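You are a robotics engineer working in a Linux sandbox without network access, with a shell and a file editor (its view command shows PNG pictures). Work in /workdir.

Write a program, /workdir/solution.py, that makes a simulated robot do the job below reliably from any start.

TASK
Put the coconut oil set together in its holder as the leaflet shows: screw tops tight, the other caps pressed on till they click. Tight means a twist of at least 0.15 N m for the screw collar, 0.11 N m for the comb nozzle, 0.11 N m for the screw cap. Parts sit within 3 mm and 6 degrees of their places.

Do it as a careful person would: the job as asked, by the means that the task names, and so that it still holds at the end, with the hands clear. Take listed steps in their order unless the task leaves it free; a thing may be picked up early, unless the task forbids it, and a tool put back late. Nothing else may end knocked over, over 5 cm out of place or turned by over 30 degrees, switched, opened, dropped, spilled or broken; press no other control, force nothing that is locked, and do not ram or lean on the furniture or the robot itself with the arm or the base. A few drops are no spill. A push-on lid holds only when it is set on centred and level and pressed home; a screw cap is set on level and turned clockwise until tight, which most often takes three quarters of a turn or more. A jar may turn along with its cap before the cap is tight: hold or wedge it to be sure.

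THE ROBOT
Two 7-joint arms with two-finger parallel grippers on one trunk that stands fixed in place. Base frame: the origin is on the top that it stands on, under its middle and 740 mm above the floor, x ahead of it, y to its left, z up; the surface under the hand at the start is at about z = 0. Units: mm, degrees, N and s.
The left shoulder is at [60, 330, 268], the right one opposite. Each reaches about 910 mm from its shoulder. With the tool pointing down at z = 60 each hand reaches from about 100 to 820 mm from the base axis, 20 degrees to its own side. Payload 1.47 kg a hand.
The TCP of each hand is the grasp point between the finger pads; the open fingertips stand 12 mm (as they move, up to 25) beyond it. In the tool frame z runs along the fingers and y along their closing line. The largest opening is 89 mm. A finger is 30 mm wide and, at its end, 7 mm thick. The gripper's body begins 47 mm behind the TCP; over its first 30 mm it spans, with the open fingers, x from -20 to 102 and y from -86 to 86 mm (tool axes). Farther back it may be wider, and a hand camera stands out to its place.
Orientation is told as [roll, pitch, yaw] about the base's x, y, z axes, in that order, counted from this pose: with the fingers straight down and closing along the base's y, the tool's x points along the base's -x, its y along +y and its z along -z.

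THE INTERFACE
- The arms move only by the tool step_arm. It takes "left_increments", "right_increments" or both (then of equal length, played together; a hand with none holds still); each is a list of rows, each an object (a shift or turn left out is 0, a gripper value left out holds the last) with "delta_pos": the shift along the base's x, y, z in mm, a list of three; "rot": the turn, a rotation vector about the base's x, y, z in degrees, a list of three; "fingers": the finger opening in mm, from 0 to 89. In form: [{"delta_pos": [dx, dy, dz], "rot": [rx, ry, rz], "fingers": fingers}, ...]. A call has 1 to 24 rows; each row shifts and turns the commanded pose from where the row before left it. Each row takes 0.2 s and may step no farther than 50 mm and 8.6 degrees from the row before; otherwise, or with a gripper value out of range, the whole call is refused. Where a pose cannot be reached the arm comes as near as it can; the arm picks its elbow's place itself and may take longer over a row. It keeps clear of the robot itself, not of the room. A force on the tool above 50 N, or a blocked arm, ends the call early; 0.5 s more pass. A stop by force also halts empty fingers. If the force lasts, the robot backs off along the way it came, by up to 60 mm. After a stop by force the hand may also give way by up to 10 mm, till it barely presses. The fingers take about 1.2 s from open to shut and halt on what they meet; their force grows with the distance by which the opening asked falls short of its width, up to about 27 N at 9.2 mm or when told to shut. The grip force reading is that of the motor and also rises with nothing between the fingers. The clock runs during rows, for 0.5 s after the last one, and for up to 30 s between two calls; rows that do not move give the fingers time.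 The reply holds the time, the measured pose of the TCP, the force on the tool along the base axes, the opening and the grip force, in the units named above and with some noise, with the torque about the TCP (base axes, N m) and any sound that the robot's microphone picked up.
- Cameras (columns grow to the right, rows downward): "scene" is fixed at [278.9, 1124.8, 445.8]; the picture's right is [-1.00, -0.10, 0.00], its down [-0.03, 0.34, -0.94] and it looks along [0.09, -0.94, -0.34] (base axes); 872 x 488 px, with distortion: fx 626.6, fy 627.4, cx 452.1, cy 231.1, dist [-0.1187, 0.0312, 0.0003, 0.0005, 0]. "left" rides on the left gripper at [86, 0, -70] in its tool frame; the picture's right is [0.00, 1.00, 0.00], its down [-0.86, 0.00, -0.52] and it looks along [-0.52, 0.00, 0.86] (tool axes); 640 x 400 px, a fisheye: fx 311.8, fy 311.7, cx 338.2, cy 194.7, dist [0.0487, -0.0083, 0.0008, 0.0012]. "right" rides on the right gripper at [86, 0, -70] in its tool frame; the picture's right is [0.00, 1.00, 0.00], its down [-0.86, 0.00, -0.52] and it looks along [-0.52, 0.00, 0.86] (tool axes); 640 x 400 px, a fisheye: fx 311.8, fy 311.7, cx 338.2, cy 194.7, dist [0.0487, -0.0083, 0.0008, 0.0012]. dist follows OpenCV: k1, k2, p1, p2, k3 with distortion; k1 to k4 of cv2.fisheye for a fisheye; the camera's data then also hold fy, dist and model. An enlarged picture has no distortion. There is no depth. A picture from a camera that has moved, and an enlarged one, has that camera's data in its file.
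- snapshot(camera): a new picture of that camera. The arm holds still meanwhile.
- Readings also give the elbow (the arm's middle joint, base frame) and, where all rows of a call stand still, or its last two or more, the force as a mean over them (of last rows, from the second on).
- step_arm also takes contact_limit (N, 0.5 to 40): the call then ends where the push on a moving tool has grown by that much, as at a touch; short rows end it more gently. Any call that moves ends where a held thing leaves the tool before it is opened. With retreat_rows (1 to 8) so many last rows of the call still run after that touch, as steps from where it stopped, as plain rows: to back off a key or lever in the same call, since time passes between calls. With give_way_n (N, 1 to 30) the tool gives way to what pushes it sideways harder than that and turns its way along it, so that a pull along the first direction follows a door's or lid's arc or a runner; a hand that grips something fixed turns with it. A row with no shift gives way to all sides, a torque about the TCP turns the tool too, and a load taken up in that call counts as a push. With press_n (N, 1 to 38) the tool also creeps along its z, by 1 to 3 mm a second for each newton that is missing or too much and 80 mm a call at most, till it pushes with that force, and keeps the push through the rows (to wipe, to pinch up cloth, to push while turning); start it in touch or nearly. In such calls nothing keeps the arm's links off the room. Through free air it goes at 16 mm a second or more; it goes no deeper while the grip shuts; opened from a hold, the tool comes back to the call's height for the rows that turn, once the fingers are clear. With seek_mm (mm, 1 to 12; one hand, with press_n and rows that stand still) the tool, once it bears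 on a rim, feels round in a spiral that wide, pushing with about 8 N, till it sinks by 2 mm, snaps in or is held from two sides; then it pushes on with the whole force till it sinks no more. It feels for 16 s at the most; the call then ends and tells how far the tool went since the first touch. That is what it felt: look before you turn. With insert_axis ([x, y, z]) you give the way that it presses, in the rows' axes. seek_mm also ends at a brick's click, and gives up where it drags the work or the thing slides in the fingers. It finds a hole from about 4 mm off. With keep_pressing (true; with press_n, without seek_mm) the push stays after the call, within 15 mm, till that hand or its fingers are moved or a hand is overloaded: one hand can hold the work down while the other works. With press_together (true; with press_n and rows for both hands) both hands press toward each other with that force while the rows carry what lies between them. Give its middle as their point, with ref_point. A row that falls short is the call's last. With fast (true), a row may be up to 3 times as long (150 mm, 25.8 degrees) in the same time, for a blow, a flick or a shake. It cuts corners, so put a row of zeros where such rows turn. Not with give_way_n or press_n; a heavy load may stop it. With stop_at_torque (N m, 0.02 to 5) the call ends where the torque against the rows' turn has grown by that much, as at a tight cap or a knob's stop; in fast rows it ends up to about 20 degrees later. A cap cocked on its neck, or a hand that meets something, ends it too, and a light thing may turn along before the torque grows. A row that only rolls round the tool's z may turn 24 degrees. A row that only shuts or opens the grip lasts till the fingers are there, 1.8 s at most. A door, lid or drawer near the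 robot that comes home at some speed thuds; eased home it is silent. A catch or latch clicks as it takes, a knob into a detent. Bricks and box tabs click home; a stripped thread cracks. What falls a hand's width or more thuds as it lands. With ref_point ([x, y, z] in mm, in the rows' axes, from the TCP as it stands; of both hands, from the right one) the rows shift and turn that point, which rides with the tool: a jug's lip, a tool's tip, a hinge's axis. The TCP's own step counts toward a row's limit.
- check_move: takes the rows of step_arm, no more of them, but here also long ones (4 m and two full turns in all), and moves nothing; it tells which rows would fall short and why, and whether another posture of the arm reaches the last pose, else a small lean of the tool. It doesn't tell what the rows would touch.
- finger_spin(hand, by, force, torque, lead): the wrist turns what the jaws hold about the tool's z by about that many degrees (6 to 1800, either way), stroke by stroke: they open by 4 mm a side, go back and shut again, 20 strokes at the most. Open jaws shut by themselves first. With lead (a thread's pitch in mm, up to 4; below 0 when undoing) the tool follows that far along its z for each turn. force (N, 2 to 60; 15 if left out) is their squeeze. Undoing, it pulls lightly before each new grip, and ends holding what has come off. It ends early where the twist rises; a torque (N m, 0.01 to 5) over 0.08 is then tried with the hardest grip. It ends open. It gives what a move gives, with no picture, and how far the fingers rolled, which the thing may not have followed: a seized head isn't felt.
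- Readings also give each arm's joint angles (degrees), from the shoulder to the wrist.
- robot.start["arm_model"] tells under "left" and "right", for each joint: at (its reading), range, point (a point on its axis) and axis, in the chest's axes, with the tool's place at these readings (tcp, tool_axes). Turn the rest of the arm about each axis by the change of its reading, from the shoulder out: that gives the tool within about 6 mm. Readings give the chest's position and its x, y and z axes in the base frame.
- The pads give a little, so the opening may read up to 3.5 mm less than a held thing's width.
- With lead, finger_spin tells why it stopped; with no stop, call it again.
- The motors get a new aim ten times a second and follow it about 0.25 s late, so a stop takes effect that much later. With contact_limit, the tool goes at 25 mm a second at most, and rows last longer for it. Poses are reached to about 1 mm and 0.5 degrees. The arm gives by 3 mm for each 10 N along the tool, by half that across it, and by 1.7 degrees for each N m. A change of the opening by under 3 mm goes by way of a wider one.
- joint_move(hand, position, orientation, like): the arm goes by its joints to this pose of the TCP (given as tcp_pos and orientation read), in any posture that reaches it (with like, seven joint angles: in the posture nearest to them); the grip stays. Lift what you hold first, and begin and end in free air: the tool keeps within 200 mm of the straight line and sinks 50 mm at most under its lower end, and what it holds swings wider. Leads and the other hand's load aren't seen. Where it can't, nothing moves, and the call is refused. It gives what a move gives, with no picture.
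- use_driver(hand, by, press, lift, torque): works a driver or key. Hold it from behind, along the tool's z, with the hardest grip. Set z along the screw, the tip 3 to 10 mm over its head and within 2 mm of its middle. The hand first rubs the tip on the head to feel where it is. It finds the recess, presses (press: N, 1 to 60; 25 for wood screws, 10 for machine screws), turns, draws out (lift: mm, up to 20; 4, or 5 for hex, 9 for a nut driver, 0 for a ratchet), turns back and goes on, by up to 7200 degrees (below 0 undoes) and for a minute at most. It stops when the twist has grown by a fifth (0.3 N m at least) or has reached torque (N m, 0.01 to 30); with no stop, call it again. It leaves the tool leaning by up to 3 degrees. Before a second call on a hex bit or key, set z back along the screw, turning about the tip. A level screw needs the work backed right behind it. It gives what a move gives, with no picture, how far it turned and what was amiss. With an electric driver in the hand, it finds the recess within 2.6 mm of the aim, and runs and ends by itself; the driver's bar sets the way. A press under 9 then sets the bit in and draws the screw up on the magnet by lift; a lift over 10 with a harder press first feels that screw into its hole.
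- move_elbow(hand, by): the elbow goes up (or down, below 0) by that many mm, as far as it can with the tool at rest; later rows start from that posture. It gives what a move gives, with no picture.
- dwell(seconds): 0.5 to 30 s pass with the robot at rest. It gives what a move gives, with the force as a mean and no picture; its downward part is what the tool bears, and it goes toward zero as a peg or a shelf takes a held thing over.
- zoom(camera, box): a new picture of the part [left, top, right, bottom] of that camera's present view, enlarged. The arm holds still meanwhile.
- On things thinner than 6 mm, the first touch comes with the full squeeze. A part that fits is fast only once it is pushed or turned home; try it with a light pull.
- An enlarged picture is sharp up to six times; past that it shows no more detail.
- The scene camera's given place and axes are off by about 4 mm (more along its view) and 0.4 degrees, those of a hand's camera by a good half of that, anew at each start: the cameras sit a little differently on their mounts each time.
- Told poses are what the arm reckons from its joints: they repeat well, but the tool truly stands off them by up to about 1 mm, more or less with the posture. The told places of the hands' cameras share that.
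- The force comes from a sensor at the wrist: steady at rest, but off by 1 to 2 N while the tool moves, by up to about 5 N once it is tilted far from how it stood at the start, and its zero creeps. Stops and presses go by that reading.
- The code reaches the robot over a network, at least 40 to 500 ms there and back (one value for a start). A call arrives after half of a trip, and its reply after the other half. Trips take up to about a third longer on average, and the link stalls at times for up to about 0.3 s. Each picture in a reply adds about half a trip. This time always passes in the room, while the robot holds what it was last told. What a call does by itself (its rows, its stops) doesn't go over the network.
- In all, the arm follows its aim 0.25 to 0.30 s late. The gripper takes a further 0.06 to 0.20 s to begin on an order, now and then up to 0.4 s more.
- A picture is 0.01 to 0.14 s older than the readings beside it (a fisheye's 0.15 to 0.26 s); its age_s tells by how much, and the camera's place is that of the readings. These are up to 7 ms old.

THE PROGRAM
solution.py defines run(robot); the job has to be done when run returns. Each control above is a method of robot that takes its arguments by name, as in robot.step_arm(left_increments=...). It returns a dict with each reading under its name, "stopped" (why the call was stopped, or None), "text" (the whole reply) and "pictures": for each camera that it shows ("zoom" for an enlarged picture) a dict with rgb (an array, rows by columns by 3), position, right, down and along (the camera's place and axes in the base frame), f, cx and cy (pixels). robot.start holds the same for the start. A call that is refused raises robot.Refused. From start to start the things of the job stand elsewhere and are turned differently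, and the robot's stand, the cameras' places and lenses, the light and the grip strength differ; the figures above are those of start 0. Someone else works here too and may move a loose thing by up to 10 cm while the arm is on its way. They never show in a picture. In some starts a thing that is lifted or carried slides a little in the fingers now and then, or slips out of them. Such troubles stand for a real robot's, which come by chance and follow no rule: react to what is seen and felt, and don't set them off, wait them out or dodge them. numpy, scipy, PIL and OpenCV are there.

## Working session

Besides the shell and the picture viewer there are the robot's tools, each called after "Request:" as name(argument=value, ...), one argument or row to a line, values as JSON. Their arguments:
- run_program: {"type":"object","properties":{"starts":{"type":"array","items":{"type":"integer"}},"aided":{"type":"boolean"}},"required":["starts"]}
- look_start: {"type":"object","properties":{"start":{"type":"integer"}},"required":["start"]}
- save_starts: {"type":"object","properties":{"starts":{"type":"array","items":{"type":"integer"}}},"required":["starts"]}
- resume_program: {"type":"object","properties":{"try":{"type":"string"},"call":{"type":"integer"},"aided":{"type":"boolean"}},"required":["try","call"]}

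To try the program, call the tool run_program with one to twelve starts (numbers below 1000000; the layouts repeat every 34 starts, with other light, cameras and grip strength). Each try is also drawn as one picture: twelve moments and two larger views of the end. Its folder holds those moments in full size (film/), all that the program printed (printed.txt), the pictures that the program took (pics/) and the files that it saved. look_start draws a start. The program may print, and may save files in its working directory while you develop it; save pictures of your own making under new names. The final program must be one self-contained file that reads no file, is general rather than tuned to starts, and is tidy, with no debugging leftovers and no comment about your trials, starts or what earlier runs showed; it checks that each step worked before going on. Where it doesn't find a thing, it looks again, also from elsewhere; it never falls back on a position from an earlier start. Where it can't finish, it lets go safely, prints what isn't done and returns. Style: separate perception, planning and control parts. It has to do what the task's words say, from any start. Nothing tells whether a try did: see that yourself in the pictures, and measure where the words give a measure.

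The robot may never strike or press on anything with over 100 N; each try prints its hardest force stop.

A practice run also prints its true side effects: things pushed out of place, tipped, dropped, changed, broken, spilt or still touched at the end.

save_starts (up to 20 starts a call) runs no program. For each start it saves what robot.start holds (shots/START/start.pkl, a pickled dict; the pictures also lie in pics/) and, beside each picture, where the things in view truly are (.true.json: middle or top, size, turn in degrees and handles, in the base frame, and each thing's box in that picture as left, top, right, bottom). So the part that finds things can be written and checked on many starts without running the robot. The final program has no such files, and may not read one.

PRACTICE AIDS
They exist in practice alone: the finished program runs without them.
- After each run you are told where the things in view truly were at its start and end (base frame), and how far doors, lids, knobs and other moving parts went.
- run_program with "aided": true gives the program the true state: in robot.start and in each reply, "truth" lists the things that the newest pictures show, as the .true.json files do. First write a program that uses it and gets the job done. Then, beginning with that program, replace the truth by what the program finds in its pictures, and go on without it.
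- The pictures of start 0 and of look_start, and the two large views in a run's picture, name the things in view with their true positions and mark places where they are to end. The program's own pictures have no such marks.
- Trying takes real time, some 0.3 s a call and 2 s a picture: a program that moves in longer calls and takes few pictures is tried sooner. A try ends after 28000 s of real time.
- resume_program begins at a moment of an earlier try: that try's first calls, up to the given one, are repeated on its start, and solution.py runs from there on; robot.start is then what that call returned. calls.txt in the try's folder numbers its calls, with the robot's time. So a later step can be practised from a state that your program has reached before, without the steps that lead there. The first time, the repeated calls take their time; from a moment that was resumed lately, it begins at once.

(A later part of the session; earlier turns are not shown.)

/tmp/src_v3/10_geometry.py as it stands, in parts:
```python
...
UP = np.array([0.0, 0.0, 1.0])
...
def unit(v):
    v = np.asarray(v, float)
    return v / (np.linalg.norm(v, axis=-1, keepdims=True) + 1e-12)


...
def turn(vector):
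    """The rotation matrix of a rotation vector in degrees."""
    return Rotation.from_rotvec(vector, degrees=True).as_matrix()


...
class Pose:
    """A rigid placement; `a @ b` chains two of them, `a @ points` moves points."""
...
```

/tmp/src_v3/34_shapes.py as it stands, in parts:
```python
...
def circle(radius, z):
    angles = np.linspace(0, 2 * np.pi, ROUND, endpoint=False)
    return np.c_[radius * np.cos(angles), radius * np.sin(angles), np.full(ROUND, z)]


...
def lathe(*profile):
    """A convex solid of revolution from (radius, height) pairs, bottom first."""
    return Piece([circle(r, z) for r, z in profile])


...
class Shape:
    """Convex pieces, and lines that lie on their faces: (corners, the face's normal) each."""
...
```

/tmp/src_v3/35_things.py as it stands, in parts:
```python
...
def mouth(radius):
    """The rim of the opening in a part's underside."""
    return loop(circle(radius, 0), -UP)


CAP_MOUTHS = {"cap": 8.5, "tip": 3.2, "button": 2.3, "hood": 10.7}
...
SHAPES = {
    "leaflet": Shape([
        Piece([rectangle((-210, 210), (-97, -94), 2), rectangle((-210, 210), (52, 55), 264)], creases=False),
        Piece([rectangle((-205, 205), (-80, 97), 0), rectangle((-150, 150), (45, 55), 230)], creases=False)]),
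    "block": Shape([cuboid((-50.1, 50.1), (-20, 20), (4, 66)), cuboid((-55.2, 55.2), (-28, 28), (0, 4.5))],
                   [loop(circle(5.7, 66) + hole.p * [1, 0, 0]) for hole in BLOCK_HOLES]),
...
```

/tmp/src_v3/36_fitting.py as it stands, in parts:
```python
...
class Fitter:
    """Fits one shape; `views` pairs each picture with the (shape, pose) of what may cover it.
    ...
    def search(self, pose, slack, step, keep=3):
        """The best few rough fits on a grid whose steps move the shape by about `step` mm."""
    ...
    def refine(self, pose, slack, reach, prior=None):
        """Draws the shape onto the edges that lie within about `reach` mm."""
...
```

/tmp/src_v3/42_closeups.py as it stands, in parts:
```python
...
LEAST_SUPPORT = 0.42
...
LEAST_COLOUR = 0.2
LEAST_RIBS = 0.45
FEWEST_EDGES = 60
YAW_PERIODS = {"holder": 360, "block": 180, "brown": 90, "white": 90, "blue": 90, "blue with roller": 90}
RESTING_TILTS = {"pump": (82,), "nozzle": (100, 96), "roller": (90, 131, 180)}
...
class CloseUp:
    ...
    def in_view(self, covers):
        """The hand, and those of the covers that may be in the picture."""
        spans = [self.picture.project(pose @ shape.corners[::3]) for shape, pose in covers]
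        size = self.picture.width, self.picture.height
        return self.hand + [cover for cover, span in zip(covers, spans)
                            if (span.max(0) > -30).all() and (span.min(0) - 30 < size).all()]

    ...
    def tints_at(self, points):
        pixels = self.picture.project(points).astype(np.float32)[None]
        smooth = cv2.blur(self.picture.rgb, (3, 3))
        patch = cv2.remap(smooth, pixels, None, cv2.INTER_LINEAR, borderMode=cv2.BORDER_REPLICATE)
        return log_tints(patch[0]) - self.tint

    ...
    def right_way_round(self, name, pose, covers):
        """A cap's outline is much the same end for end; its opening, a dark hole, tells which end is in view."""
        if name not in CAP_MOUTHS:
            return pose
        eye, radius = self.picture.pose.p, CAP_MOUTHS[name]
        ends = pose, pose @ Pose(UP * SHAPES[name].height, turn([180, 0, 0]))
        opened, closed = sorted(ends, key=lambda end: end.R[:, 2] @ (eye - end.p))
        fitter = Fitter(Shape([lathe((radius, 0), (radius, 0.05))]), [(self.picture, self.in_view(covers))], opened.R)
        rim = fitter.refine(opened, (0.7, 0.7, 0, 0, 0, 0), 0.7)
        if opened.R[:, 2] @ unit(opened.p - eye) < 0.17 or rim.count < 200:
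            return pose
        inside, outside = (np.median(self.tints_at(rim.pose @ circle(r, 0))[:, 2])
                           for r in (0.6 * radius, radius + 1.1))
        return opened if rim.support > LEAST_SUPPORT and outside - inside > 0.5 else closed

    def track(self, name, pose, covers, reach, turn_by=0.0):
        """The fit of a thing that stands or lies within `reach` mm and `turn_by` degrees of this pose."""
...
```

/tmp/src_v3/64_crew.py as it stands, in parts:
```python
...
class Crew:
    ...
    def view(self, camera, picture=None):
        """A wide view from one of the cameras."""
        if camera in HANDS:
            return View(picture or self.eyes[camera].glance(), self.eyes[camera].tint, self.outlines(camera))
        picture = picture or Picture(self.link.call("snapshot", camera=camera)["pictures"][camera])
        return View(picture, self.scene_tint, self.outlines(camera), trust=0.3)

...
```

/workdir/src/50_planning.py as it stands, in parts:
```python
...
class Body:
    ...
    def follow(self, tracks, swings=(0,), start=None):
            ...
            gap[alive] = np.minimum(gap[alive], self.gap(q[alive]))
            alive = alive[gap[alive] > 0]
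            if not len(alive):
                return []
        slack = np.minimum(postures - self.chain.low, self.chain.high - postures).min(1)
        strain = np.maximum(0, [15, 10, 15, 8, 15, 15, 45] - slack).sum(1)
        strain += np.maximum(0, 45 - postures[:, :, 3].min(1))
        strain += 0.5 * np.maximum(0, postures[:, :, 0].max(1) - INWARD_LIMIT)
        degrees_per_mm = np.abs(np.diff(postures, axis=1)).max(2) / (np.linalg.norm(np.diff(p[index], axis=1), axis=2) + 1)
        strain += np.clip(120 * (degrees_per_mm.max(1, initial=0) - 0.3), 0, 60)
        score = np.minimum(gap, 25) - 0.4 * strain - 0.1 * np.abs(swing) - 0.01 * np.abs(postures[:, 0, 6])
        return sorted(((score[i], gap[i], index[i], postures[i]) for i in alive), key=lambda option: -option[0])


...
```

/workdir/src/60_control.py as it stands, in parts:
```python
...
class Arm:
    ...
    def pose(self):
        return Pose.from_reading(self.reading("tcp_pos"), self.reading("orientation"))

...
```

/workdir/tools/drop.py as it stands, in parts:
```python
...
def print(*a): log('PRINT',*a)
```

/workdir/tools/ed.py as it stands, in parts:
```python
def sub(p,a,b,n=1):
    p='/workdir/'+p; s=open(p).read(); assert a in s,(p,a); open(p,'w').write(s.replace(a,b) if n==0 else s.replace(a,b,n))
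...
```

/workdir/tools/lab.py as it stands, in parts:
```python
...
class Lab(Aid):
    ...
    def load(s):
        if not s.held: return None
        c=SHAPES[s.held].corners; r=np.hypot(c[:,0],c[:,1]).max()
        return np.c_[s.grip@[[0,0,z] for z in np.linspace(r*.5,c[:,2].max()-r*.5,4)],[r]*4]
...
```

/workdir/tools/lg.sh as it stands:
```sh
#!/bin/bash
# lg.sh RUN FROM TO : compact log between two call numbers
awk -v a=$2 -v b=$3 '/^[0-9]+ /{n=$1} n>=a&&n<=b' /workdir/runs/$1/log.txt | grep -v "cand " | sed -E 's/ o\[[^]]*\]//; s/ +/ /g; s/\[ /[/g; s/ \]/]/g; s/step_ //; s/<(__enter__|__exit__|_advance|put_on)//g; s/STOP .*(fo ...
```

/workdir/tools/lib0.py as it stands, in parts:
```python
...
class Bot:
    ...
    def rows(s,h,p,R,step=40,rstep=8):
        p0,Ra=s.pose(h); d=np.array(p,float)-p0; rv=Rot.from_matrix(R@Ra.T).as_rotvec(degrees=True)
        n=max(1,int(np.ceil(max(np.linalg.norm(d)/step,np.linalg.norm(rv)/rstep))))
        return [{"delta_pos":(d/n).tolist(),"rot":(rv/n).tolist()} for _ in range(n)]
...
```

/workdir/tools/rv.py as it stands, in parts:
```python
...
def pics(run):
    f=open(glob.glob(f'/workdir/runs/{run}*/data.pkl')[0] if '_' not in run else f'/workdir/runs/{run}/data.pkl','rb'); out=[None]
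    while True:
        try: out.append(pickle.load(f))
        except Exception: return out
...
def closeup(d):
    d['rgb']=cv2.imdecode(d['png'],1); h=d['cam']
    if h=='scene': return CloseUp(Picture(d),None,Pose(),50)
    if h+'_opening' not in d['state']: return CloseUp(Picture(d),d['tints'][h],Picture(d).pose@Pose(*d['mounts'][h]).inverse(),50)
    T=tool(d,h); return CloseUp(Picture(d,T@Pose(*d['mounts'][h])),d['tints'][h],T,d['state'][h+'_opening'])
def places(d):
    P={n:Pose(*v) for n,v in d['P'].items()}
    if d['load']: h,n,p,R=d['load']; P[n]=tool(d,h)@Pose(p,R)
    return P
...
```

```bash
cd /workdir; cat tools/rv.py | head -50; rm -f view/a.png; S=0.5 C=3 python3 tools/rv.py 041_start68 80:cap 81:cap 82:cap 83:cap 84:cap 85:cap; grep -n "cap" src/25_parts.py src/35_things.py
```

```text
"""rv.py RUN pic[:name,name] ... -> view/a.png ; names are drawn at the believed place, NAME! at the true one"""
from side import *
import os
def pics(run):
    f=open(glob.glob(f'/workdir/runs/{run}*/data.pkl')[0] if '_' not in run else f'/workdir/runs/{run}/data.pkl','rb'); out=[None]
    while True:
        try: out.append(pickle.load(f))
        except Exception: return out
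def tp(d,n):
    t=d['T'][n]; P=Pose.upright([*t['centre'][:2],t['foot_top_z'][0]],t['yaw']); return P@Pose([-3.5,0,0]) if n=='nozzle' else P
def closeup(d):
    d['rgb']=cv2.imdecode(d['png'],1); h=d['cam']
    if h=='scene': return CloseUp(Picture(d),None,Pose(),50)
    if h+'_opening' not in d['state']: return CloseUp(Picture(d),d['tints'][h],Picture(d).pose@Pose(*d['mounts'][h]).inverse(),50)
    T=tool(d,h); return CloseUp(Picture(d,T@Pose(*d['mounts'][h])),d['tints'][h],T,d['state'][h+'_opening'])
def places(d):
    P={n:Pose(*v) for n,v in d['P'].items()}
    if d['load']: h,n,p,R=d['load']; P[n]=tool(d,h)@Pose(p,R)
    return P
if __name__=='__main__':
    ims=[];labs=[]; scale=float(os.environ.get('S',.6))
    for a in sys.argv[1:]:
        if '_' in a: D=pics(a); continue
        k,names=(a.split(':')+[''])[:2]; d=D[int(k)]; v=closeup(d); P=places(d)
        ims.append(draw(v.picture,[(SHAPES[n.strip('!')],tp(d,n[:-1]) if n[-1]=='!' else P[n]) for n in names.split(',') if n],v.hand,count=150)); labs.append(a)
    cv2.imwrite('/workdir/view/a.png',montage(ims,min(len(ims),int(os.environ.get('C',3))),scale,labs))
src/25_parts.py:27:    "cap": Part("screw cap", "blue", "screw", 60.3, 9.0, 23, 8, 21, 0.11),
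src/25_parts.py:30:    "tip": Part("tip cap", "nozzle", "press", 62, 4.0, 13, 3, 9),
src/35_things.py:59:CAP_MOUTHS = {"cap": 8.5, "tip": 3.2, "button": 2.3, "hood": 10.7}
src/35_things.py:83:    "cap": Shape([lathe(*rounded(11.7, 29.6, 2.6))], [mouth(CAP_MOUTHS["cap"])]),Traceback (most recent call last):
  File "/workdir/tools/rv.py", line 25, in <module>
    ims.append(draw(v.picture,[(SHAPES[n.strip('!')],tp(d,n[:-1]) if n[-1]=='!' else P[n]) for n in names.split(',') if n],v.hand,count=150)); labs.append(a)
                                                                                     ~^^^
KeyError: 'cap'
```

View /workdir/view/a.png

```text
The path /workdir/view/a.png does not exist. Please provide a valid path.
```

```bash
cd /workdir; rm -f view/a.png; S=0.6 C=3 python3 tools/rv.py 041_start68 80 81 82 83 84 85
```

```text
(no output)
```

View /workdir/view/a.png

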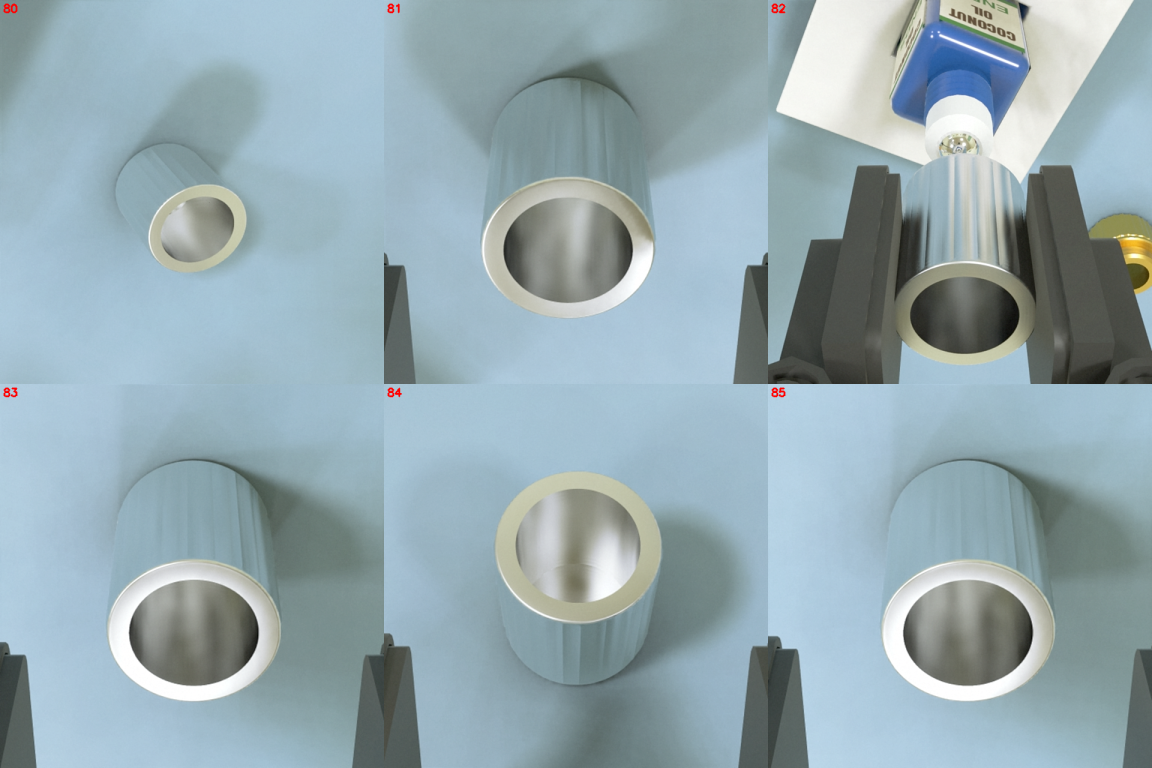

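```bash
cd /workdir; python3 - <<'E'
import sys; sys.path.insert(0,'/workdir/tools')
from ed import *
sub('src/50_planning.py','''        degrees_per_mm = np.abs(np.diff(postures, axis=1)).max(2) / (np.linalg.norm(np.diff(p[index], axis=1), axis=2) + 1)
''','''        steps = np.linalg.norm(np.diff(p[index], axis=1), axis=2)
        degrees_per_mm = np.abs(np.diff(postures, axis=1)).max(2) / (steps + 1)
''')
E
python3 tools/build.py; cat tools/side.py | head -20; cat src/36_fitting.py; cat > /tmp/mouth.py <<'E'
import sys; sys.path.insert(0,'/workdir/tools')
from rv import *
import re
out=[]
for f in sorted(glob.glob('/workdir/runs/03[0-9]_*/data.pkl')+glob.glob('/workdir/runs/04[01]_*/data.pkl')):
    run=f.split('/')[-2]; D=pics(run); log=open(f.replace('data.pkl','log.txt')).read().split('\n')
    for i,l in enumerate(log[:-1]):
        m=re.search(r'pic(\d+)$',l)
        if not m: continue
        k=int(m.group(1)); nx=[]
        for l2 in log[i+1:i+30]:
            if not l2.startswith('  '): break
            nx.append(l2)
        t='\n'.join(nx)
        m1=re.search(r'fit (cap|tip|button|hood) track<_aim_at',t); m2=re.search(r'bears (cap|tip|button|hood) \S+ True',t)
        if not(m1 or m2) or k>=len(D): continue
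        name=(m1 or m2).group(1); d=D[k]
        if m1: P=places(d).get(name)
        else: P=next((Pose(*e['P'][name]) for e in D[k+1:k+2] if name in e['P']),None)
        if P is None: continue
        v=closeup(d); cov=[(SHAPES[n],p) for n,p in places(d).items() if n!=name]
        fit=v.track(name,P,cov,6,6)
        if fit.support<0.4: continue
        out.append((run,k,name,(fit.pose.p,fit.pose.R),{a:b for a,b in d.items() if a!='rgb'}))
    del D
pickle.dump(out,open('/tmp/mouth.pkl','wb')); print(len(out))
E
time python3 /tmp/mouth.py
```

```text
2799 lines
import sys; sys.path.insert(0,'/workdir/tools')
from dev import *
def rect(pic,O,U,V,ur,vr,sc,grid=5,gamma=.7):
    us=np.arange(ur[0],ur[1],1/sc); vs=np.arange(vr[1],vr[0],-1/sc)
    uu,vv=np.meshgrid(us,vs); uv=pic.project(O+uu[...,None]*U+vv[...,None]*V).astype(np.float32)
    im=cv2.remap(pic.rgb[:,:,::-1].copy(),uv[...,0],uv[...,1],cv2.INTER_CUBIC); im=(255*(im/255.)**gamma).astype(np.uint8); o=im.copy()
    for u in range(int(np.ceil(ur[0]/grid))*grid,int(ur[1])+1,grid):
        x=int(round((u-ur[0])*sc)); cv2.line(o,(x,0),(x,o.shape[0]),(0,0,255) if u==0 else (255,0,255),1); cv2.putText(im,str(u),(x-6,im.shape[0]-3),0,.33,(0,0,0),1)
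    for v in range(int(np.ceil(vr[0]/grid))*grid,int(vr[1])+1,grid):
        y=int(round((vr[1]-v)*sc)); cv2.line(o,(0,y),(o.shape[1],y),(0,0,255) if v==0 else (255,0,255),1); cv2.putText(im,str(v),(1,y+4),0,.33,(0,0,0),1)
    return cv2.addWeighted(im,.72,o,.28,0)
def tool(d,h='left'): return Pose.from_reading(d['state'][h+'_tcp_pos'],d['state'][h+'_orientation'])
def load(*runs):
    D={}
    for r in runs:
        for d in pickle.load(open(f'/workdir/runs/{r}/data.pkl','rb')): D[d['tag']]=d
    return D
def draw(pic,items,covers=(),sc=1,gamma=.75,count=500):
    im=(255*(pic.rgb[:,:,::-1]/255.)**gamma).astype(np.uint8)
    if sc!=1: im=cv2.resize(im,None,fx=sc,fy=sc,interpolation=cv2.INTER_CUBIC)


# ======================================================================================
# Perception: fitting a shape to the edges in pictures
# ======================================================================================

class Fit:
    """A pose found in pictures, and the share of the shape's edges that they bear out."""

    def __init__(self, pose, support=0.0, count=0):
        self.pose, self.support, self.count = pose, support, count

    @property
    def weight(self):
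        """How many edges speak for the pose, less a little for those that do not."""
        return (self.support - 0.2) * self.count


class Fitter:
    """Fits one shape; `views` pairs each picture with the (shape, pose) of what may cover it.

    A change of pose has six numbers: a shift in mm and a turn in degrees about the shape's middle,
    both in `axes`. `slack` tells how large each of them may be; 0 fixes it.
    """

    def __init__(self, shape, views, axes=np.eye(3)):
        self.shape, self.views, self.axes = shape, views, axes

    def changed(self, pose, change):
        return pose.turned(self.axes @ change[3:], pose @ self.shape.middle).shifted(self.axes @ change[:3])

    def edges(self, pose, count):
        """For each view: the picture, the points on the edges, their pixels and the normals there."""
        for picture, covers in self.views:
            points, along = self.shape.outline(pose, picture, covers, count)
            if len(points):
                pixels = picture.project(pose @ points)
                tangent = unit(picture.project(pose @ (points + 0.1 * along)) - pixels)
                yield picture, pose @ points, pixels, tangent[:, ::-1] * [1, -1]

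    def search(self, pose, slack, step, keep=3):
        """The best few rough fits on a grid whose steps move the shape by about `step` mm."""
        middle = pose @ self.shape.middle
        arm = np.linalg.norm(self.shape.corners - self.shape.middle, axis=1).mean()
        steps = np.r_[[step] * 3, [np.degrees(step / arm)] * 3]
        grid = np.stack(np.meshgrid(*[np.arange(-n, n + 1) * s for n, s in zip(np.round(slack / steps), steps)],
                                    indexing="ij"), -1)
        changes = grid.reshape(-1, 6)
        rotations = turn(changes[:, 3:] @ self.axes.T).astype(np.float32)
        centres = (middle + changes[:, :3] @ self.axes.T).astype(np.float32)
        score, count = np.zeros(len(changes)), 0
        for picture, points, _, normals in self.edges(pose, 130):
            blur = step * picture.focus[0] / np.linalg.norm(middle - picture.pose.p)
            moved = (points - middle).astype(np.float32) @ rotations.transpose(0, 2, 1) + centres[:, None]
            score += picture.edginess(picture.project(moved), normals, blur).sum(1)
            count += len(points)
        score = score.reshape(grid.shape[:-1])
        peaks = np.flatnonzero(score == ndimage.maximum_filter(score, 3))
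        peaks = peaks[np.argsort(-score.ravel()[peaks])][:keep]
        return [Fit(self.changed(pose, changes[i]), score.ravel()[i] / max(count, 1), count) for i in peaks]

    def refine(self, pose, slack, reach, prior=None):
        """Draws the shape onto the edges that lie within about `reach` mm."""
        free, prior = np.asarray(slack) > 0, prior or pose
        weights = 1 / np.asarray(slack, float)[free]
        support = count = 0
        for share in (1, 1, 0.6, 0.4, 0.25, 0.15, 0.1):
            middle = pose @ self.shape.middle
            spent = np.r_[(middle - prior @ self.shape.middle) @ self.axes, turn_vector(pose.R @ prior.R.T) @ self.axes]
            rows, misses, support, count = [np.diag(weights)], [-spent[free] * weights], 0, 0
            for picture, points, pixels, normals in self.edges(pose, 300):
                scale = picture.focus[0] / np.linalg.norm(middle - picture.pose.p)
                width = max(share * reach * scale, 1.2)
                offsets, strength = picture.edges_near(pixels, normals, width)
                pull = np.stack([((picture.project(points + 0.05 * axis) - pixels) * normals).sum(1) / 0.05
                                 for axis in self.axes.T], 1)
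                J = np.c_[pull, np.radians(np.cross((points - middle) @ self.axes, pull))][:, free]
                trust = np.sqrt(strength) / (1 + (offsets / width) ** 2) / (2 * width)
                rows.append(J * trust[:, None])
                misses.append(offsets * trust)
                support += (strength * np.exp(-(offsets / max(0.2 * scale, 1.2)) ** 2 / 2)).sum()
                count += len(points)
            change = np.zeros(6)
            change[free] = np.linalg.lstsq(np.vstack(rows), np.concatenate(misses), rcond=None)[0]
            pose = self.changed(pose, change)
        return Fit(pose, support / max(count, 1), count)

    def find(self, pose, span, step, slack=None, keep=3):
        """Searches within `span` of the pose, refines what it finds and keeps what explains the most edges."""
        span = np.array(span, float)
        slack = span if slack is None else np.array(slack, float)
        fits = [self.refine(rough.pose, slack, 1.2 * step, pose) for rough in self.search(pose, span, step, keep)]
        return max(fits, key=lambda fit: fit.weight)
730
real	2m19.425s
user	2m10.677s
sys	0m2.965s
```

```bash
cd /workdir; cat > /tmp/mouth2.py <<'E'
import sys; sys.path.insert(0,'/workdir/tools')
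from rv import *
out=pickle.load(open('/tmp/mouth.pkl','rb')); rows=[]
for i,(run,k,name,P,d) in enumerate(out):
    v=closeup(d); pose=Pose(*P); covers=[(SHAPES[n],p) for n,p in places(d).items() if n!=name]
    eye, radius = v.picture.pose.p, CAP_MOUTHS[name]
    ends = pose, pose @ Pose(UP * SHAPES[name].height, turn([180, 0, 0]))
    opened, closed = sorted(ends, key=lambda end: end.R[:, 2] @ (eye - end.p))
    fitter = Fitter(Shape([lathe((radius, 0), (radius, 0.05))]), [(v.picture, v.in_view(covers))], opened.R)
    rim = fitter.refine(opened, (0.7, 0.7, 0, 0, 0, 0), 0.7)
    face=opened.R[:, 2] @ unit(opened.p - eye)
    if face<0.17 or rim.count<200: del d['rgb']; continue
    inside, outside = (np.median(v.tints_at(rim.pose @ circle(r, 0))[:, 2]) for r in (0.6 * radius, radius + 1.1))
    a,b=(v.tints_at(rim.pose @ circle(r, 0))[:, 2] for r in (radius-0.9, radius + 0.9))
    rows.append((name,rim.support,outside-inside,np.median(b-a),np.median(np.abs(b-a)),face,pose.tilt,run,k,i)); del d['rgb']
pickle.dump(rows,open('/tmp/mouth_rows.pkl','wb'))
for name in CAP_MOUTHS:
    R=sorted(r for r in rows if r[0]==name); print(name,len(R),np.percentile([r[1] for r in R],[10,50,75]))
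    for r in R[::-1][:34 if name=='cap' else 14]: print('  %.2f c%.2f n%.2f a%.2f face%.2f tilt%3.0f %s %d #%d'%r[1:])
E
python3 /tmp/mouth2.py
```

```text
cap 181 [0.01 0.07 0.17]
  0.99 c0.91 n1.11 a1.11 face0.81 tilt  0 041_start68 85 #614
  0.98 c0.95 n1.13 a1.13 face0.81 tilt  0 041_start68 87 #616
  0.97 c0.95 n1.11 a1.11 face0.81 tilt  0 041_start68 83 #612
  0.97 c1.20 n1.39 a1.39 face0.51 tilt 90 034_start33 84 #265
  0.97 c0.86 n1.12 a1.12 face0.81 tilt  0 041_start68 89 #618
  0.97 c0.90 n1.11 a1.11 face0.81 tilt  0 041_start68 91 #620
  0.97 c1.42 n1.48 a1.48 face0.43 tilt 90 034_start33 83 #264
  0.96 c0.47 n0.75 a0.75 face0.81 tilt  0 041_start68 81 #611
  0.95 c1.00 n1.20 a1.20 face0.38 tilt 90 030_start31 49 #34
  0.95 c1.26 n1.34 a1.34 face0.46 tilt 90 033_start30 75 #106
  0.84 c0.19 n0.30 a0.30 face0.84 tilt  0 041_start68 80 #610
  0.83 c-0.13 n0.13 a0.23 face0.91 tilt180 041_start68 90 #619
  0.83 c-0.14 n0.11 a0.24 face0.92 tilt180 041_start68 84 #613
  0.82 c-0.12 n0.13 a0.22 face0.91 tilt180 041_start68 88 #617
  0.82 c-0.12 n0.12 a0.22 face0.91 tilt180 041_start68 86 #615
  0.42 c0.05 n0.12 a0.27 face0.44 tilt  0 039_start59 125 #480
  0.33 c-0.00 n-0.00 a0.03 face0.93 tilt  0 030_start23 15 #3
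  0.32 c0.01 n-0.00 a0.02 face0.93 tilt  0 034_start23 15 #192
  0.31 c-0.00 n-0.01 a0.03 face0.93 tilt  0 033_start23 15 #44
  0.28 c0.08 n0.02 a0.10 face0.33 tilt 93 030_start31 54 #35
  0.28 c0.01 n-0.01 a0.02 face0.99 tilt  0 041_start78 19 #719
  0.27 c0.05 n-0.00 a0.04 face0.17 tilt  0 039_start59 48 #473
  0.26 c0.03 n-0.00 a0.05 face0.17 tilt  0 039_start59 46 #471
  0.26 c-0.01 n-0.00 a0.06 face0.93 tilt  0 033_start28 20 #79
  0.26 c-0.01 n-0.00 a0.08 face0.93 tilt  0 030_start28 20 #17
  0.26 c0.11 n0.03 a0.03 face0.17 tilt  0 039_start59 47 #472
  0.24 c0.13 n0.03 a0.04 face0.38 tilt  0 036_start44 49 #325
  0.24 c-0.01 n-0.01 a0.02 face0.29 tilt 90 033_start32 67 #141
  0.23 c0.05 n0.00 a0.03 face0.94 tilt  0 041_start68 14 #606
  0.23 c-0.03 n-0.01 a0.02 face0.92 tilt  0 040_start63 24 #525
  0.22 c-0.11 n-0.05 a0.05 face0.81 tilt  0 033_start24 55 #62
  0.20 c0.09 n0.01 a0.08 face0.91 tilt  0 039_start59 208 #483
  0.20 c-0.01 n-0.00 a0.02 face0.94 tilt  0 040_start62 19 #514
  0.20 c-0.01 n-0.00 a0.01 face0.66 tilt  0 040_start93 30 #585
tip 167 [0.01 0.04 0.21]
  1.00 c1.75 n1.74 a1.74 face0.80 tilt  0 033_start23 99 #51
  0.99 c1.08 n1.10 a1.10 face0.79 tilt  0 033_start30 118 #114
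  0.99 c1.35 n1.37 a1.37 face0.95 tilt180 041_start69 151 #637
  0.97 c1.16 n1.23 a1.23 face0.82 tilt180 041_start69 150 #636
  0.96 c1.02 n1.02 a1.02 face0.28 tilt 90 033_start30 117 #113
  0.89 c0.84 n0.70 a0.70 face0.27 tilt 90 030_start30 149 #28
  0.86 c0.97 n0.92 a0.92 face0.96 tilt 90 033_start23 98 #50
  0.84 c1.17 n1.20 a1.20 face0.29 tilt 90 033_start23 97 #49
  0.57 c-0.01 n0.02 a0.06 face0.17 tilt 90 041_start69 74 #631
  0.44 c-0.22 n-0.12 a0.12 face0.73 tilt  0 040_start95 25 #596
  0.44 c-0.01 n-0.01 a0.05 face0.27 tilt 90 033_start30 116 #112
  0.43 c-0.05 n-0.02 a0.07 face0.27 tilt 90 033_start30 111 #110
  0.41 c-0.36 n-0.14 a0.16 face0.65 tilt  0 039_start54 53 #427
  0.40 c-0.00 n-0.02 a0.06 face0.24 tilt 90 041_start69 81 #634
button 161 [0.01 0.03 0.04]
  0.94 c1.31 n1.30 a1.30 face0.43 tilt 90 034_start30 199 #253
  0.94 c1.26 n1.24 a1.24 face0.59 tilt 90 034_start30 188 #249
  0.88 c1.08 n1.08 a1.08 face0.54 tilt 90 034_start30 200 #254
  0.62 c-0.01 n-0.01 a0.05 face0.20 tilt 90 034_start23 100 #200
  0.57 c-0.02 n0.01 a0.08 face0.19 tilt 90 034_start30 201 #255
  0.34 c-0.18 n-0.07 a0.11 face0.25 tilt 90 034_start27 109 #227
  0.13 c-0.03 n-0.04 a0.10 face0.91 tilt  0 037_start52 19 #398
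  0.13 c-0.07 n-0.06 a0.07 face0.90 tilt  0 041_start71 20 #649
  0.07 c-0.10 n-0.06 a0.06 face0.80 tilt  0 037_start52 62 #402
  0.07 c-0.01 n-0.01 a0.07 face0.90 tilt  0 040_start65 15 #541
  0.07 c-0.09 n-0.07 a0.07 face0.80 tilt  0 036_start47 58 #357
  0.07 c0.06 n0.04 a0.06 face0.64 tilt  0 036_start47 57 #356
  0.07 c-0.02 n-0.01 a0.03 face0.89 tilt  0 034_start2 17 #175
  0.07 c-0.03 n-0.03 a0.09 face0.97 tilt  0 040_start63 23 #524
hood 169 [0.01 0.05 0.22]
  0.95 c1.66 n1.45 a1.45 face0.79 tilt180 033_start32 102 #152
  0.94 c0.61 n0.61 a0.61 face0.35 tilt 90 041_start71 111 #658
  0.92 c1.09 n1.03 a1.03 face0.64 tilt180 034_start2 131 #185
  0.92 c0.85 n0.70 a0.70 face0.47 tilt 90 041_start71 118 #662
  0.91 c0.80 n0.76 a0.76 face0.43 tilt 90 041_start71 119 #663
  0.91 c0.58 n0.59 a0.59 face0.42 tilt 90 041_start71 112 #659
  0.62 c1.39 n1.19 a1.19 face0.91 tilt180 034_start2 132 #186
  0.61 c1.57 n1.35 a1.35 face0.91 tilt180 033_start32 103 #153
  0.55 c-0.07 n-0.05 a0.08 face0.72 tilt  0 036_start47 20 #350
  0.51 c-0.12 n-0.09 a0.12 face0.72 tilt  0 034_start13 24 #157
  0.40 c-0.21 n-0.12 a0.12 face0.81 tilt  0 037_start52 65 #403
  0.38 c-0.05 n-0.04 a0.06 face0.72 tilt  0 040_start81 19 #562
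  0.38 c-0.01 n-0.01 a0.03 face0.64 tilt  0 041_start69 23 #627
  0.36 c-0.01 n-0.00 a0.02 face0.56 tilt  0 040_start65 24 #543
```

```bash
cd /workdir; python3 - <<'E'
import sys; sys.path.insert(0,'/workdir/tools')
from ed import *
sub('src/42_closeups.py','''        return opened if rim.support > LEAST_SUPPORT and outside - inside > 0.5 else closed
''','''        return opened if rim.support > (LEAST_SUPPORT if outside - inside > 0.5 else SHARP_RIM) else closed
''')
sub('src/42_closeups.py','''LEAST_RIBS = 0.45
''','''LEAST_RIBS = 0.45
SHARP_RIM = 0.72
''')
sub('src/42_closeups.py','its opening, a dark hole, tells which end is in view.','a sharp rim or a dark hole tells that its mouth is in view.')
E
awk 'length>120' src/*.py; W=130 tools/sum.sh 041_start76 | grep -v "REFUSED\|thud" | uniq -f1 -c | head -50
```

```text
      1 49: PRINT DROP brown [449.7 244. 193.2]
      1 49: PRINT brown bottle: dropped
      1 60: TRUTH moved white [350. 319. 49.] -> [328. 332. 49.] [0.0, 98.0] 106.0
      1 61: 61 77s step_ l _hovering<__exit__<take p[455. 252.8 193.8] F[0.3 0.3 -0.1] Mz 0.00 w 0.0 STOP stopped in row 6 (left hand): th
      1 63: PRINT brown bottle: it slipped out of the fingers
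      4 147: PRINT the right arm finds no way
      1 200: PRINT brown bottle: it is not where it was
      1 285: PRINT the right arm finds no way
      9 391: PRINT brown bottle: it is not where it was
      1 653: PRINT DEADEND the brown bottle does not get home
      1 658: PRINT white bottle: it is not where it was
      1 709: PRINT DROP roller [431.3 160.2 154.7]
      1 709: PRINT roller ball insert: dropped
      1 725: TRUTH moved roller [316. -202. 7.] -> [318. -197. 7.] [-1.0, 16.0] 60.0
      1 869: PRINT DROP tip [324.6 322.5 162.7]
      1 869: PRINT tip cap: dropped
      1 879: 879 2234s step_ l line<_grip<take p[323.4 331.1 43.4] F[-0.1 -0.1 -0.7] Mz 0.02 w 26.7 STOP stopped in row 4 (left hand): the
      1 880: PRINT tip cap: the left arm was stopped on its way
      1 900: END calls 900 pics 526 cpu 1424 real 3159 MB 277
```

```bash
cd /workdir; W=170 tools/lg.sh 041_start76 50 110 | grep -v "joint \|snaps" | head -90; grep -n "pic" runs/041_start76/log.txt | grep "scene\|snaps s" | head -5
```

```text
50 60s l fingers<check_load p[449.7 244. 193.1] F[0.1 0.2 -0.] Mz 0.00 w 49.9
54 0s zoom l look<_close_up<_examine pic39
 fit brown track<_standing<_anyhow sup 0.72/281 d[4.4 -2.4 -0.] r[0. 0. -9.7] true[0.5 1.7 -0.] 0.3
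 fit brown track<_standing<_anyhow sup 0.18/286 d[4.4 -2.4 0.] r[0. 0. -6.6] true[0.5 1.7 0.] 33.4
 fit brown track<_standing<_anyhow sup 0.72/281 d[4.4 -2.4 0.] r[0. 0. 20.2] true[0.5 1.7 0.] 0.2
 bears brown identify<_examine<search True sup 0.73/281 col 0.07 tilt 0 at[454.9 252.5 -0.] true[0.9 1.5 -0.] 0.3
55 65s l fingers<take p[449.7 244.1 193.] F[0.3 0.2 -0.1] Mz 0.01 w 56.0
57 69s l line<_hovering p[454.7 253. 129.5] F[0.1 0. 0.] Mz 0.01 w 56.0
58 0s zoom l look<_look_at<_aim_at pic40
 fit brown track<_aim_at<_grip sup 0.69/274 d[0. 0.2 0.] r[0. 0. 0.] true[0.7 1.9 -0.] 0.3
59 73s l line<_grip<take p[455.1 252.6 71.3] F[0.1 0.1 0.] Mz 0.01 w 56.0
60 75s l fingers<_grip<take p[455.1 252.6 71.5] F[0.2 0.2 0.] Mz 0.00 w 42.0
 TRUTH moved white [350. 319. 49.] -> [328. 332. 49.] [0.0, 98.0] 106.0
61 77s l _hovering<take p[455. 252.8 193.8] F[0.3 0.3 -0.1] Mz 0.00 w 0.0 STOP left the tool
62 79s l _hovering<take p[455. 252.7 257.8] F[-0.3 0.4 -0.4] Mz 0.00 w 0.0
63 80s l fingers<check_load<_hovering p[455.2 252.7 258.1] F[-0. 0.3 -0.3] Mz -0.01 w 49.9
PRINT brown bottle: it slipped out of the fingers
67 0s zoom l look<_close_up<_examine pic44
 fit brown track<_standing<_anyhow sup 0.24/283 d[-9.8 0.2 0.] r[0. 0. -13.9] true[21.6 -0.4 0.] 0.1
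 fit brown track<_standing<_anyhow sup 0.10/285 d[-11.6 8.9 0.] r[0. 0. 8.2] true[19.8 8.3 0.] -37.8
 fit brown track<_standing<_anyhow sup 0.21/283 d[-7.9 1.6 0.] r[0. 0. 12.] true[23.5 0.9 0.] -4.0
 fit brown track<_fallen<_anyhow sup 0.36/238 d[1.6 0.5 0.] r[0. 0. 0.2] true[18.8 1.6 11.5] -5.1
 fit brown track<_fallen<_anyhow sup 0.38/216 d[2.7 -3.8 0.] r[0. 0. -0.8] true[54.9 -5.4 45.1] 3.0
 fit brown track<_fallen<_anyhow sup 0.68/219 d[1.2 -0. 0.] r[-0. -0. 1.2] true[45.5 -2.6 22.1] -15.4
 fit brown track<_fallen<_anyhow sup 0.36/206 d[3.2 -0.1 0.] r[0. 0. -1.] true[55.3 -1.6 45.5] 3.1
 fit brown track<_fallen<_anyhow sup 0.35/227 d[3.4 3.7 0.] r[-0. -0. -0.8] true[30.8 4.2 15.6] -8.5
 fit brown track<_fallen<_anyhow sup 0.69/220 d[1.8 0.4 0.] r[0. -0. 0.4] true[45.2 -1.8 21.3] 42.0
 bears brown identify<_examine<search False sup 0.32/274 col 0.19 tilt 90 at[392.8 298.6 21.] true[28.8 13.6 21.] 0.1
68 0s zoom l look<_close_up<_examine pic45
 fit brown track<_standing<_anyhow sup 0.20/285 d[-1.8 -0.3 0.] r[0. 0. 1.4] true[66.1 110.9 0.] 15.4
 fit brown track<_standing<_anyhow sup 0.12/283 d[10.9 -10.7 0.] r[0. 0. -6.7] true[78.8 100.4 0.] 37.3
 fit brown track<_standing<_anyhow sup 0.08/286 d[11.4 -12.2 0.] r[0. 0. -1.2] true[79.4 99. 0.] -17.2
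 fit brown track<_fallen<_anyhow sup 0.08/151 d[4.3 -7.9 0.] r[-0. -0. 0.] true[122.2 135.1 53.1] 24.3
 fit brown track<_fallen<_anyhow sup 0.04/172 d[3. -7.6 0.] r[0. -0. 1.9] true[-6.3 90.3 21.8] -23.6
 fit brown track<_fallen<_anyhow sup 0.15/168 d[0.6 -0.3 0.] r[0. 0. 0.4] true[83.5 57.3 22.5] -2.1
 fit brown track<_fallen<_anyhow sup 0.26/187 d[1.4 -1.8 0.] r[0. 0. 0.] true[77.1 63.6 58.8] 38.0
 fit brown track<_fallen<_anyhow sup 0.13/230 d[1.6 -1.1 0.] r[-0. -0. 2.] true[58.6 119.3 10.6] 32.3
 fit brown track<_fallen<_anyhow sup 0.17/257 d[0.8 -0.2 0.] r[-0. -0. -0.6] true[75.2 129.7 10.5] 31.4
 bears brown identify<_examine<search False sup 0.20/285 col 0.02 tilt 0 at[447.6 383.3 0.] true[83.6 98.3 0.] 15.4
69 0s zoom l look<_close_up<_examine pic46
 bears brown identify<_examine<search False sup 0.04/141 col 0.25 tilt 0 at[316.8 192.5 8.5] true[-47.2 -92.5 8.5] -29.2
72 0s zoom l look<_close_up<_examine pic48
 fit brown track<_standing<_anyhow sup 0.22/284 d[10.9 0.6 0.] r[0. 0. -14.] true[7.8 -27.5 0.] 0.0
 fit brown track<_standing<_anyhow sup 0.18/278 d[1.8 9.6 0.] r[0. 0. 17.4] true[-1.4 -18.4 0.] -28.6
 fit brown track<_standing<_anyhow sup 0.18/279 d[-3. 6.3 0.] r[0. 0. 13.2] true[-6.2 -21.7 0.] -2.8
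 fit brown track<_fallen<_anyhow sup 0.37/274 d[0.2 2.4 0.] r[0. -0. 0.] true[-17.8 -16.7 11.] 0.3
 fit brown track<_fallen<_anyhow sup 0.30/258 d[2.2 2.8 0.] r[0. -0. 3.7] true[16. -25.8 23.2] -20.1
 fit brown track<_fallen<_anyhow sup 0.41/151 d[0.2 -0.5 0.] r[-0. -0. -0.5] true[1. -45. 42.9] -29.6
 fit brown track<_fallen<_anyhow sup 0.79/155 d[0.9 -0.7 0.] r[0. -0. -0.1] true[-9.6 -42.7 22.] 10.8
 fit brown track<_fallen<_anyhow sup 0.24/187 d[-1.4 -0.5 0.] r[-0. 0. 0.9] true[-6.3 32.1 12.] -29.0
 fit brown track<_fallen<_anyhow sup 0.79/155 d[0.9 -0.7 0.] r[-0. 0. -0.1] true[-9.6 -42.7 22.] 10.8
 bears brown identify<_examine<search False sup 0.34/251 col 0.31 tilt 180 at[388.1 285.3 88.] true[24.1 0.3 88.] -0.1
73 0s zoom l look<_close_up<_examine pic49
 fit brown track<_standing<_anyhow sup 0.23/274 d[12.5 -6.3 0.] r[0. 0. 2.8] true[107.6 -94.9 0.] 16.8
 fit brown track<_standing<_anyhow sup 0.18/274 d[6. 0.1 0.] r[0. 0. 0.1] true[101.2 -88.6 0.] 44.1
 fit brown track<_standing<_anyhow sup 0.19/274 d[6.1 0.1 0.] r[0. 0. -1.1] true[101.2 -88.5 0.] -17.1
 fit brown track<_fallen<_anyhow sup 0.13/270 d[0.7 0.3 0.] r[-0. 0. -0.8] true[75.9 -42.3 11.2] -43.6
 fit brown track<_fallen<_anyhow sup 0.15/269 d[0.8 -1.5 0.] r[0. -0. -0.7] true[54.1 -112.4 10.7] 41.7
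 fit brown track<_fallen<_anyhow sup 0.15/250 d[2.7 1.1 0.] r[-0. 0. -1.5] true[93.6 -121.9 17.1] 15.4
 fit brown track<_fallen<_anyhow sup 0.08/187 d[-8. -1. 0.] r[0. -0. 1.9] true[32.4 -77.5 56.1] 13.1
 fit brown track<_fallen<_anyhow sup 0.13/270 d[1.7 -0.2 0.] r[0. -0. 1.3] true[54.2 -62.6 11.2] -16.6
 fit brown track<_fallen<_anyhow sup 0.16/281 d[1.7 0.7 0.] r[0. -0. -3.4] true[55.8 -69.2 10.8] -3.6
 bears brown identify<_examine<search False sup 0.23/274 col 0.00 tilt 0 at[458.6 392.9 0.] true[94.6 107.9 0.] 16.8
74 0s zoom r look<_close_up<_examine pic50
 fit brown track<_standing<_anyhow sup 0.10/275 d[-8.8 11.7 0.] r[0. 0. -0.4] true[-341. -213.1 0.] 13.6
 fit brown track<_standing<_anyhow sup 0.06/276 d[-12.8 -12.6 0.] r[0. 0. 1.3] true[-345. -237.5 0.] -44.7
 fit brown track<_standing<_anyhow sup 0.09/273 d[-0.7 -13.9 0.] r[0. 0. 22.2] true[-332.9 -238.7 0.] 6.2
 fit brown track<_fallen<_anyhow sup 0.10/287 d[1.8 -1. 0.] r[-0. -0. 0.5] true[-352.5 -276.6 23.9] 5.3
 fit brown track<_fallen<_anyhow sup 0.06/249 d[7.2 -2.3 -0.] r[-0. 0. -4.7] true[-285.4 -170.9 11.6] -25.5
 fit brown track<_fallen<_anyhow sup 0.10/250 d[2.4 -2. 0.] r[-0. 0. 1.4] true[-289.1 -190. 51.9] 14.3
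 fit brown track<_fallen<_anyhow sup 0.10/284 d[-2.4 -1.9 0.] r[0. 0. -0.7] true[-351.6 -216.9 11.] 13.4
 fit brown track<_fallen<_anyhow sup 0.11/280 d[1.9 -1.1 0.] r[0. -0. 0.3] true[-297.1 -189.8 22.8] -4.8
 fit brown track<_fallen<_anyhow sup 0.07/293 d[2.8 1.2 0.] r[-0. -0. 10.] true[-331.8 -186. 11.1] 8.0
 bears brown identify<_examine<search False sup 0.10/280 col 0.01 tilt 90 at[198.4 -26.8 21.] true[-165.6 -311.8 21.] 10.8
75 0s zoom l look<_close_up<_examine pic51
 bears brown identify<_examine<search False sup 0.12/215 col 0.15 tilt 0 at[316.5 192.8 6.9] true[-47.5 -92.2 6.9] -28.8
78 0s zoom r look<_close_up<_examine pic53
 bears brown identify<_examine<search False sup 0.17/229 col 0.38 tilt 0 at[315.8 191.7 -1.9] true[-48.2 -93.3 -1.9] -29.3
81 0s zoom r look<_close_up<_examine pic55
 fit brown track<_standing<_anyhow sup 0.09/278 d[0.9 -12.2 -0.] r[0. 0. 4.2] true[77.2 385.5 -0.] 18.2
 fit brown track<_standing<_anyhow sup 0.09/285 d[-0.9 3.6 0.] r[0. 0. -9.] true[75.4 401.3 0.] 35.0
 fit brown track<_standing<_anyhow sup 0.06/269 d[0. -8.3 0.] r[0. 0. 0.2] true[76.3 389.4 0.] -15.8
 fit brown track<_fallen<_anyhow sup 0.17/216 d[0.1 -0.1 0.] r[0. -0. 0.1] true[85. 317.9 22.8] 15.0
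 fit brown track<_fallen<_anyhow sup 0.13/275 d[-1.2 1.2 0.] r[0. -0. 0.1] true[132.3 356.7 18.4] -25.7
 fit brown track<_fallen<_anyhow sup 0.12/281 d[-3.4 -5.6 0.] r[-0. -0. 0.3] true[73.2 358.5 10.8] -35.9
 fit brown track<_fallen<_anyhow sup 0.22/172 d[2.2 -1.8 -0.] r[0. -0. -2.6] true[135. 385.8 50.7] -32.3
 fit brown track<_fallen<_anyhow sup 0.08/274 d[1.6 1.6 0.] r[-0. 0. -3.] true[65.1 432.3 19.6] 1.7
 fit brown track<_fallen<_anyhow sup 0.25/162 d[-0.1 0.6 0.] r[0. 0. 0.8] true[131.7 388.2 54.8] -24.8
 bears brown identify<_examine<search False sup 0.12/226 col 0.00 tilt 180 at[203.2 -48.7 88.] true[-160.8 -333.7 88.] -35.3
82 0s zoom r look<_close_up<_examine pic56
5:3 0s snaps s view<search<look_round pic1
107:51 0s snaps s view<search<_find pic36
128:64 0s snaps s view<search<_find pic41
725:151 0s snaps s view<search<_find pic108
1027:201 0s snaps s view<search<_find pic145
```

```bash
cd /workdir; python3 tools/build.py >/dev/null; rm -f view/a.png; S=0.6 C=3 python3 tools/rv.py 041_start76 44:white 48:white 42; grep -n "brown\|white\|blue" src/35_things.py src/25_parts.py | head -20
```

```text
src/35_things.py:60:POCKETS = {"brown": (-82.25, 43.55), "white": (0.0, 37.55), "blue": (78.2, 29.55)}
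src/35_things.py:70:    "brown": bottle_shape(42, 74, 9.35, 7.15, (17, 36.8)),
src/35_things.py:71:    "white": bottle_shape(36, 84, 9.35, 7.15, (14.5, 46.8)),
src/35_things.py:72:    "blue": bottle_shape(28, 58, 7.35, 5.15, (11.4, 23.8)),
src/35_things.py:88:SHAPES["blue with roller"] = SHAPES["blue"].topped(SHAPES["roller"], PARTS["roller"].seat)
src/25_parts.py:22:    "brown": Part("brown bottle", "holder", "set", 8, 5.0, 42, 48, 42),
src/25_parts.py:23:    "white": Part("white bottle", "holder", "set", 8, 5.0, 36, 55, 52),
src/25_parts.py:24:    "blue": Part("blue bottle", "holder", "set", 8, 5.0, 28, 36, 38),
src/25_parts.py:25:    "pump": Part("pump", "brown", "set", 29.7, 2.5, 12, 62.5, 41),
src/25_parts.py:26:    "roller": Part("roller ball insert", "blue", "press", 66, 3.5, 15, 7.5, 9.5),
src/25_parts.py:27:    "cap": Part("screw cap", "blue", "screw", 60.3, 9.0, 23, 8, 21, 0.11),
src/25_parts.py:28:    "collar": Part("screw collar", "brown", "screw", 76.5, 9.0, 27, 3, 9, 0.15),
src/25_parts.py:29:    "nozzle": Part("comb nozzle", "white", "screw", 87, 9.0, 27, 4, 6, 0.11),
```

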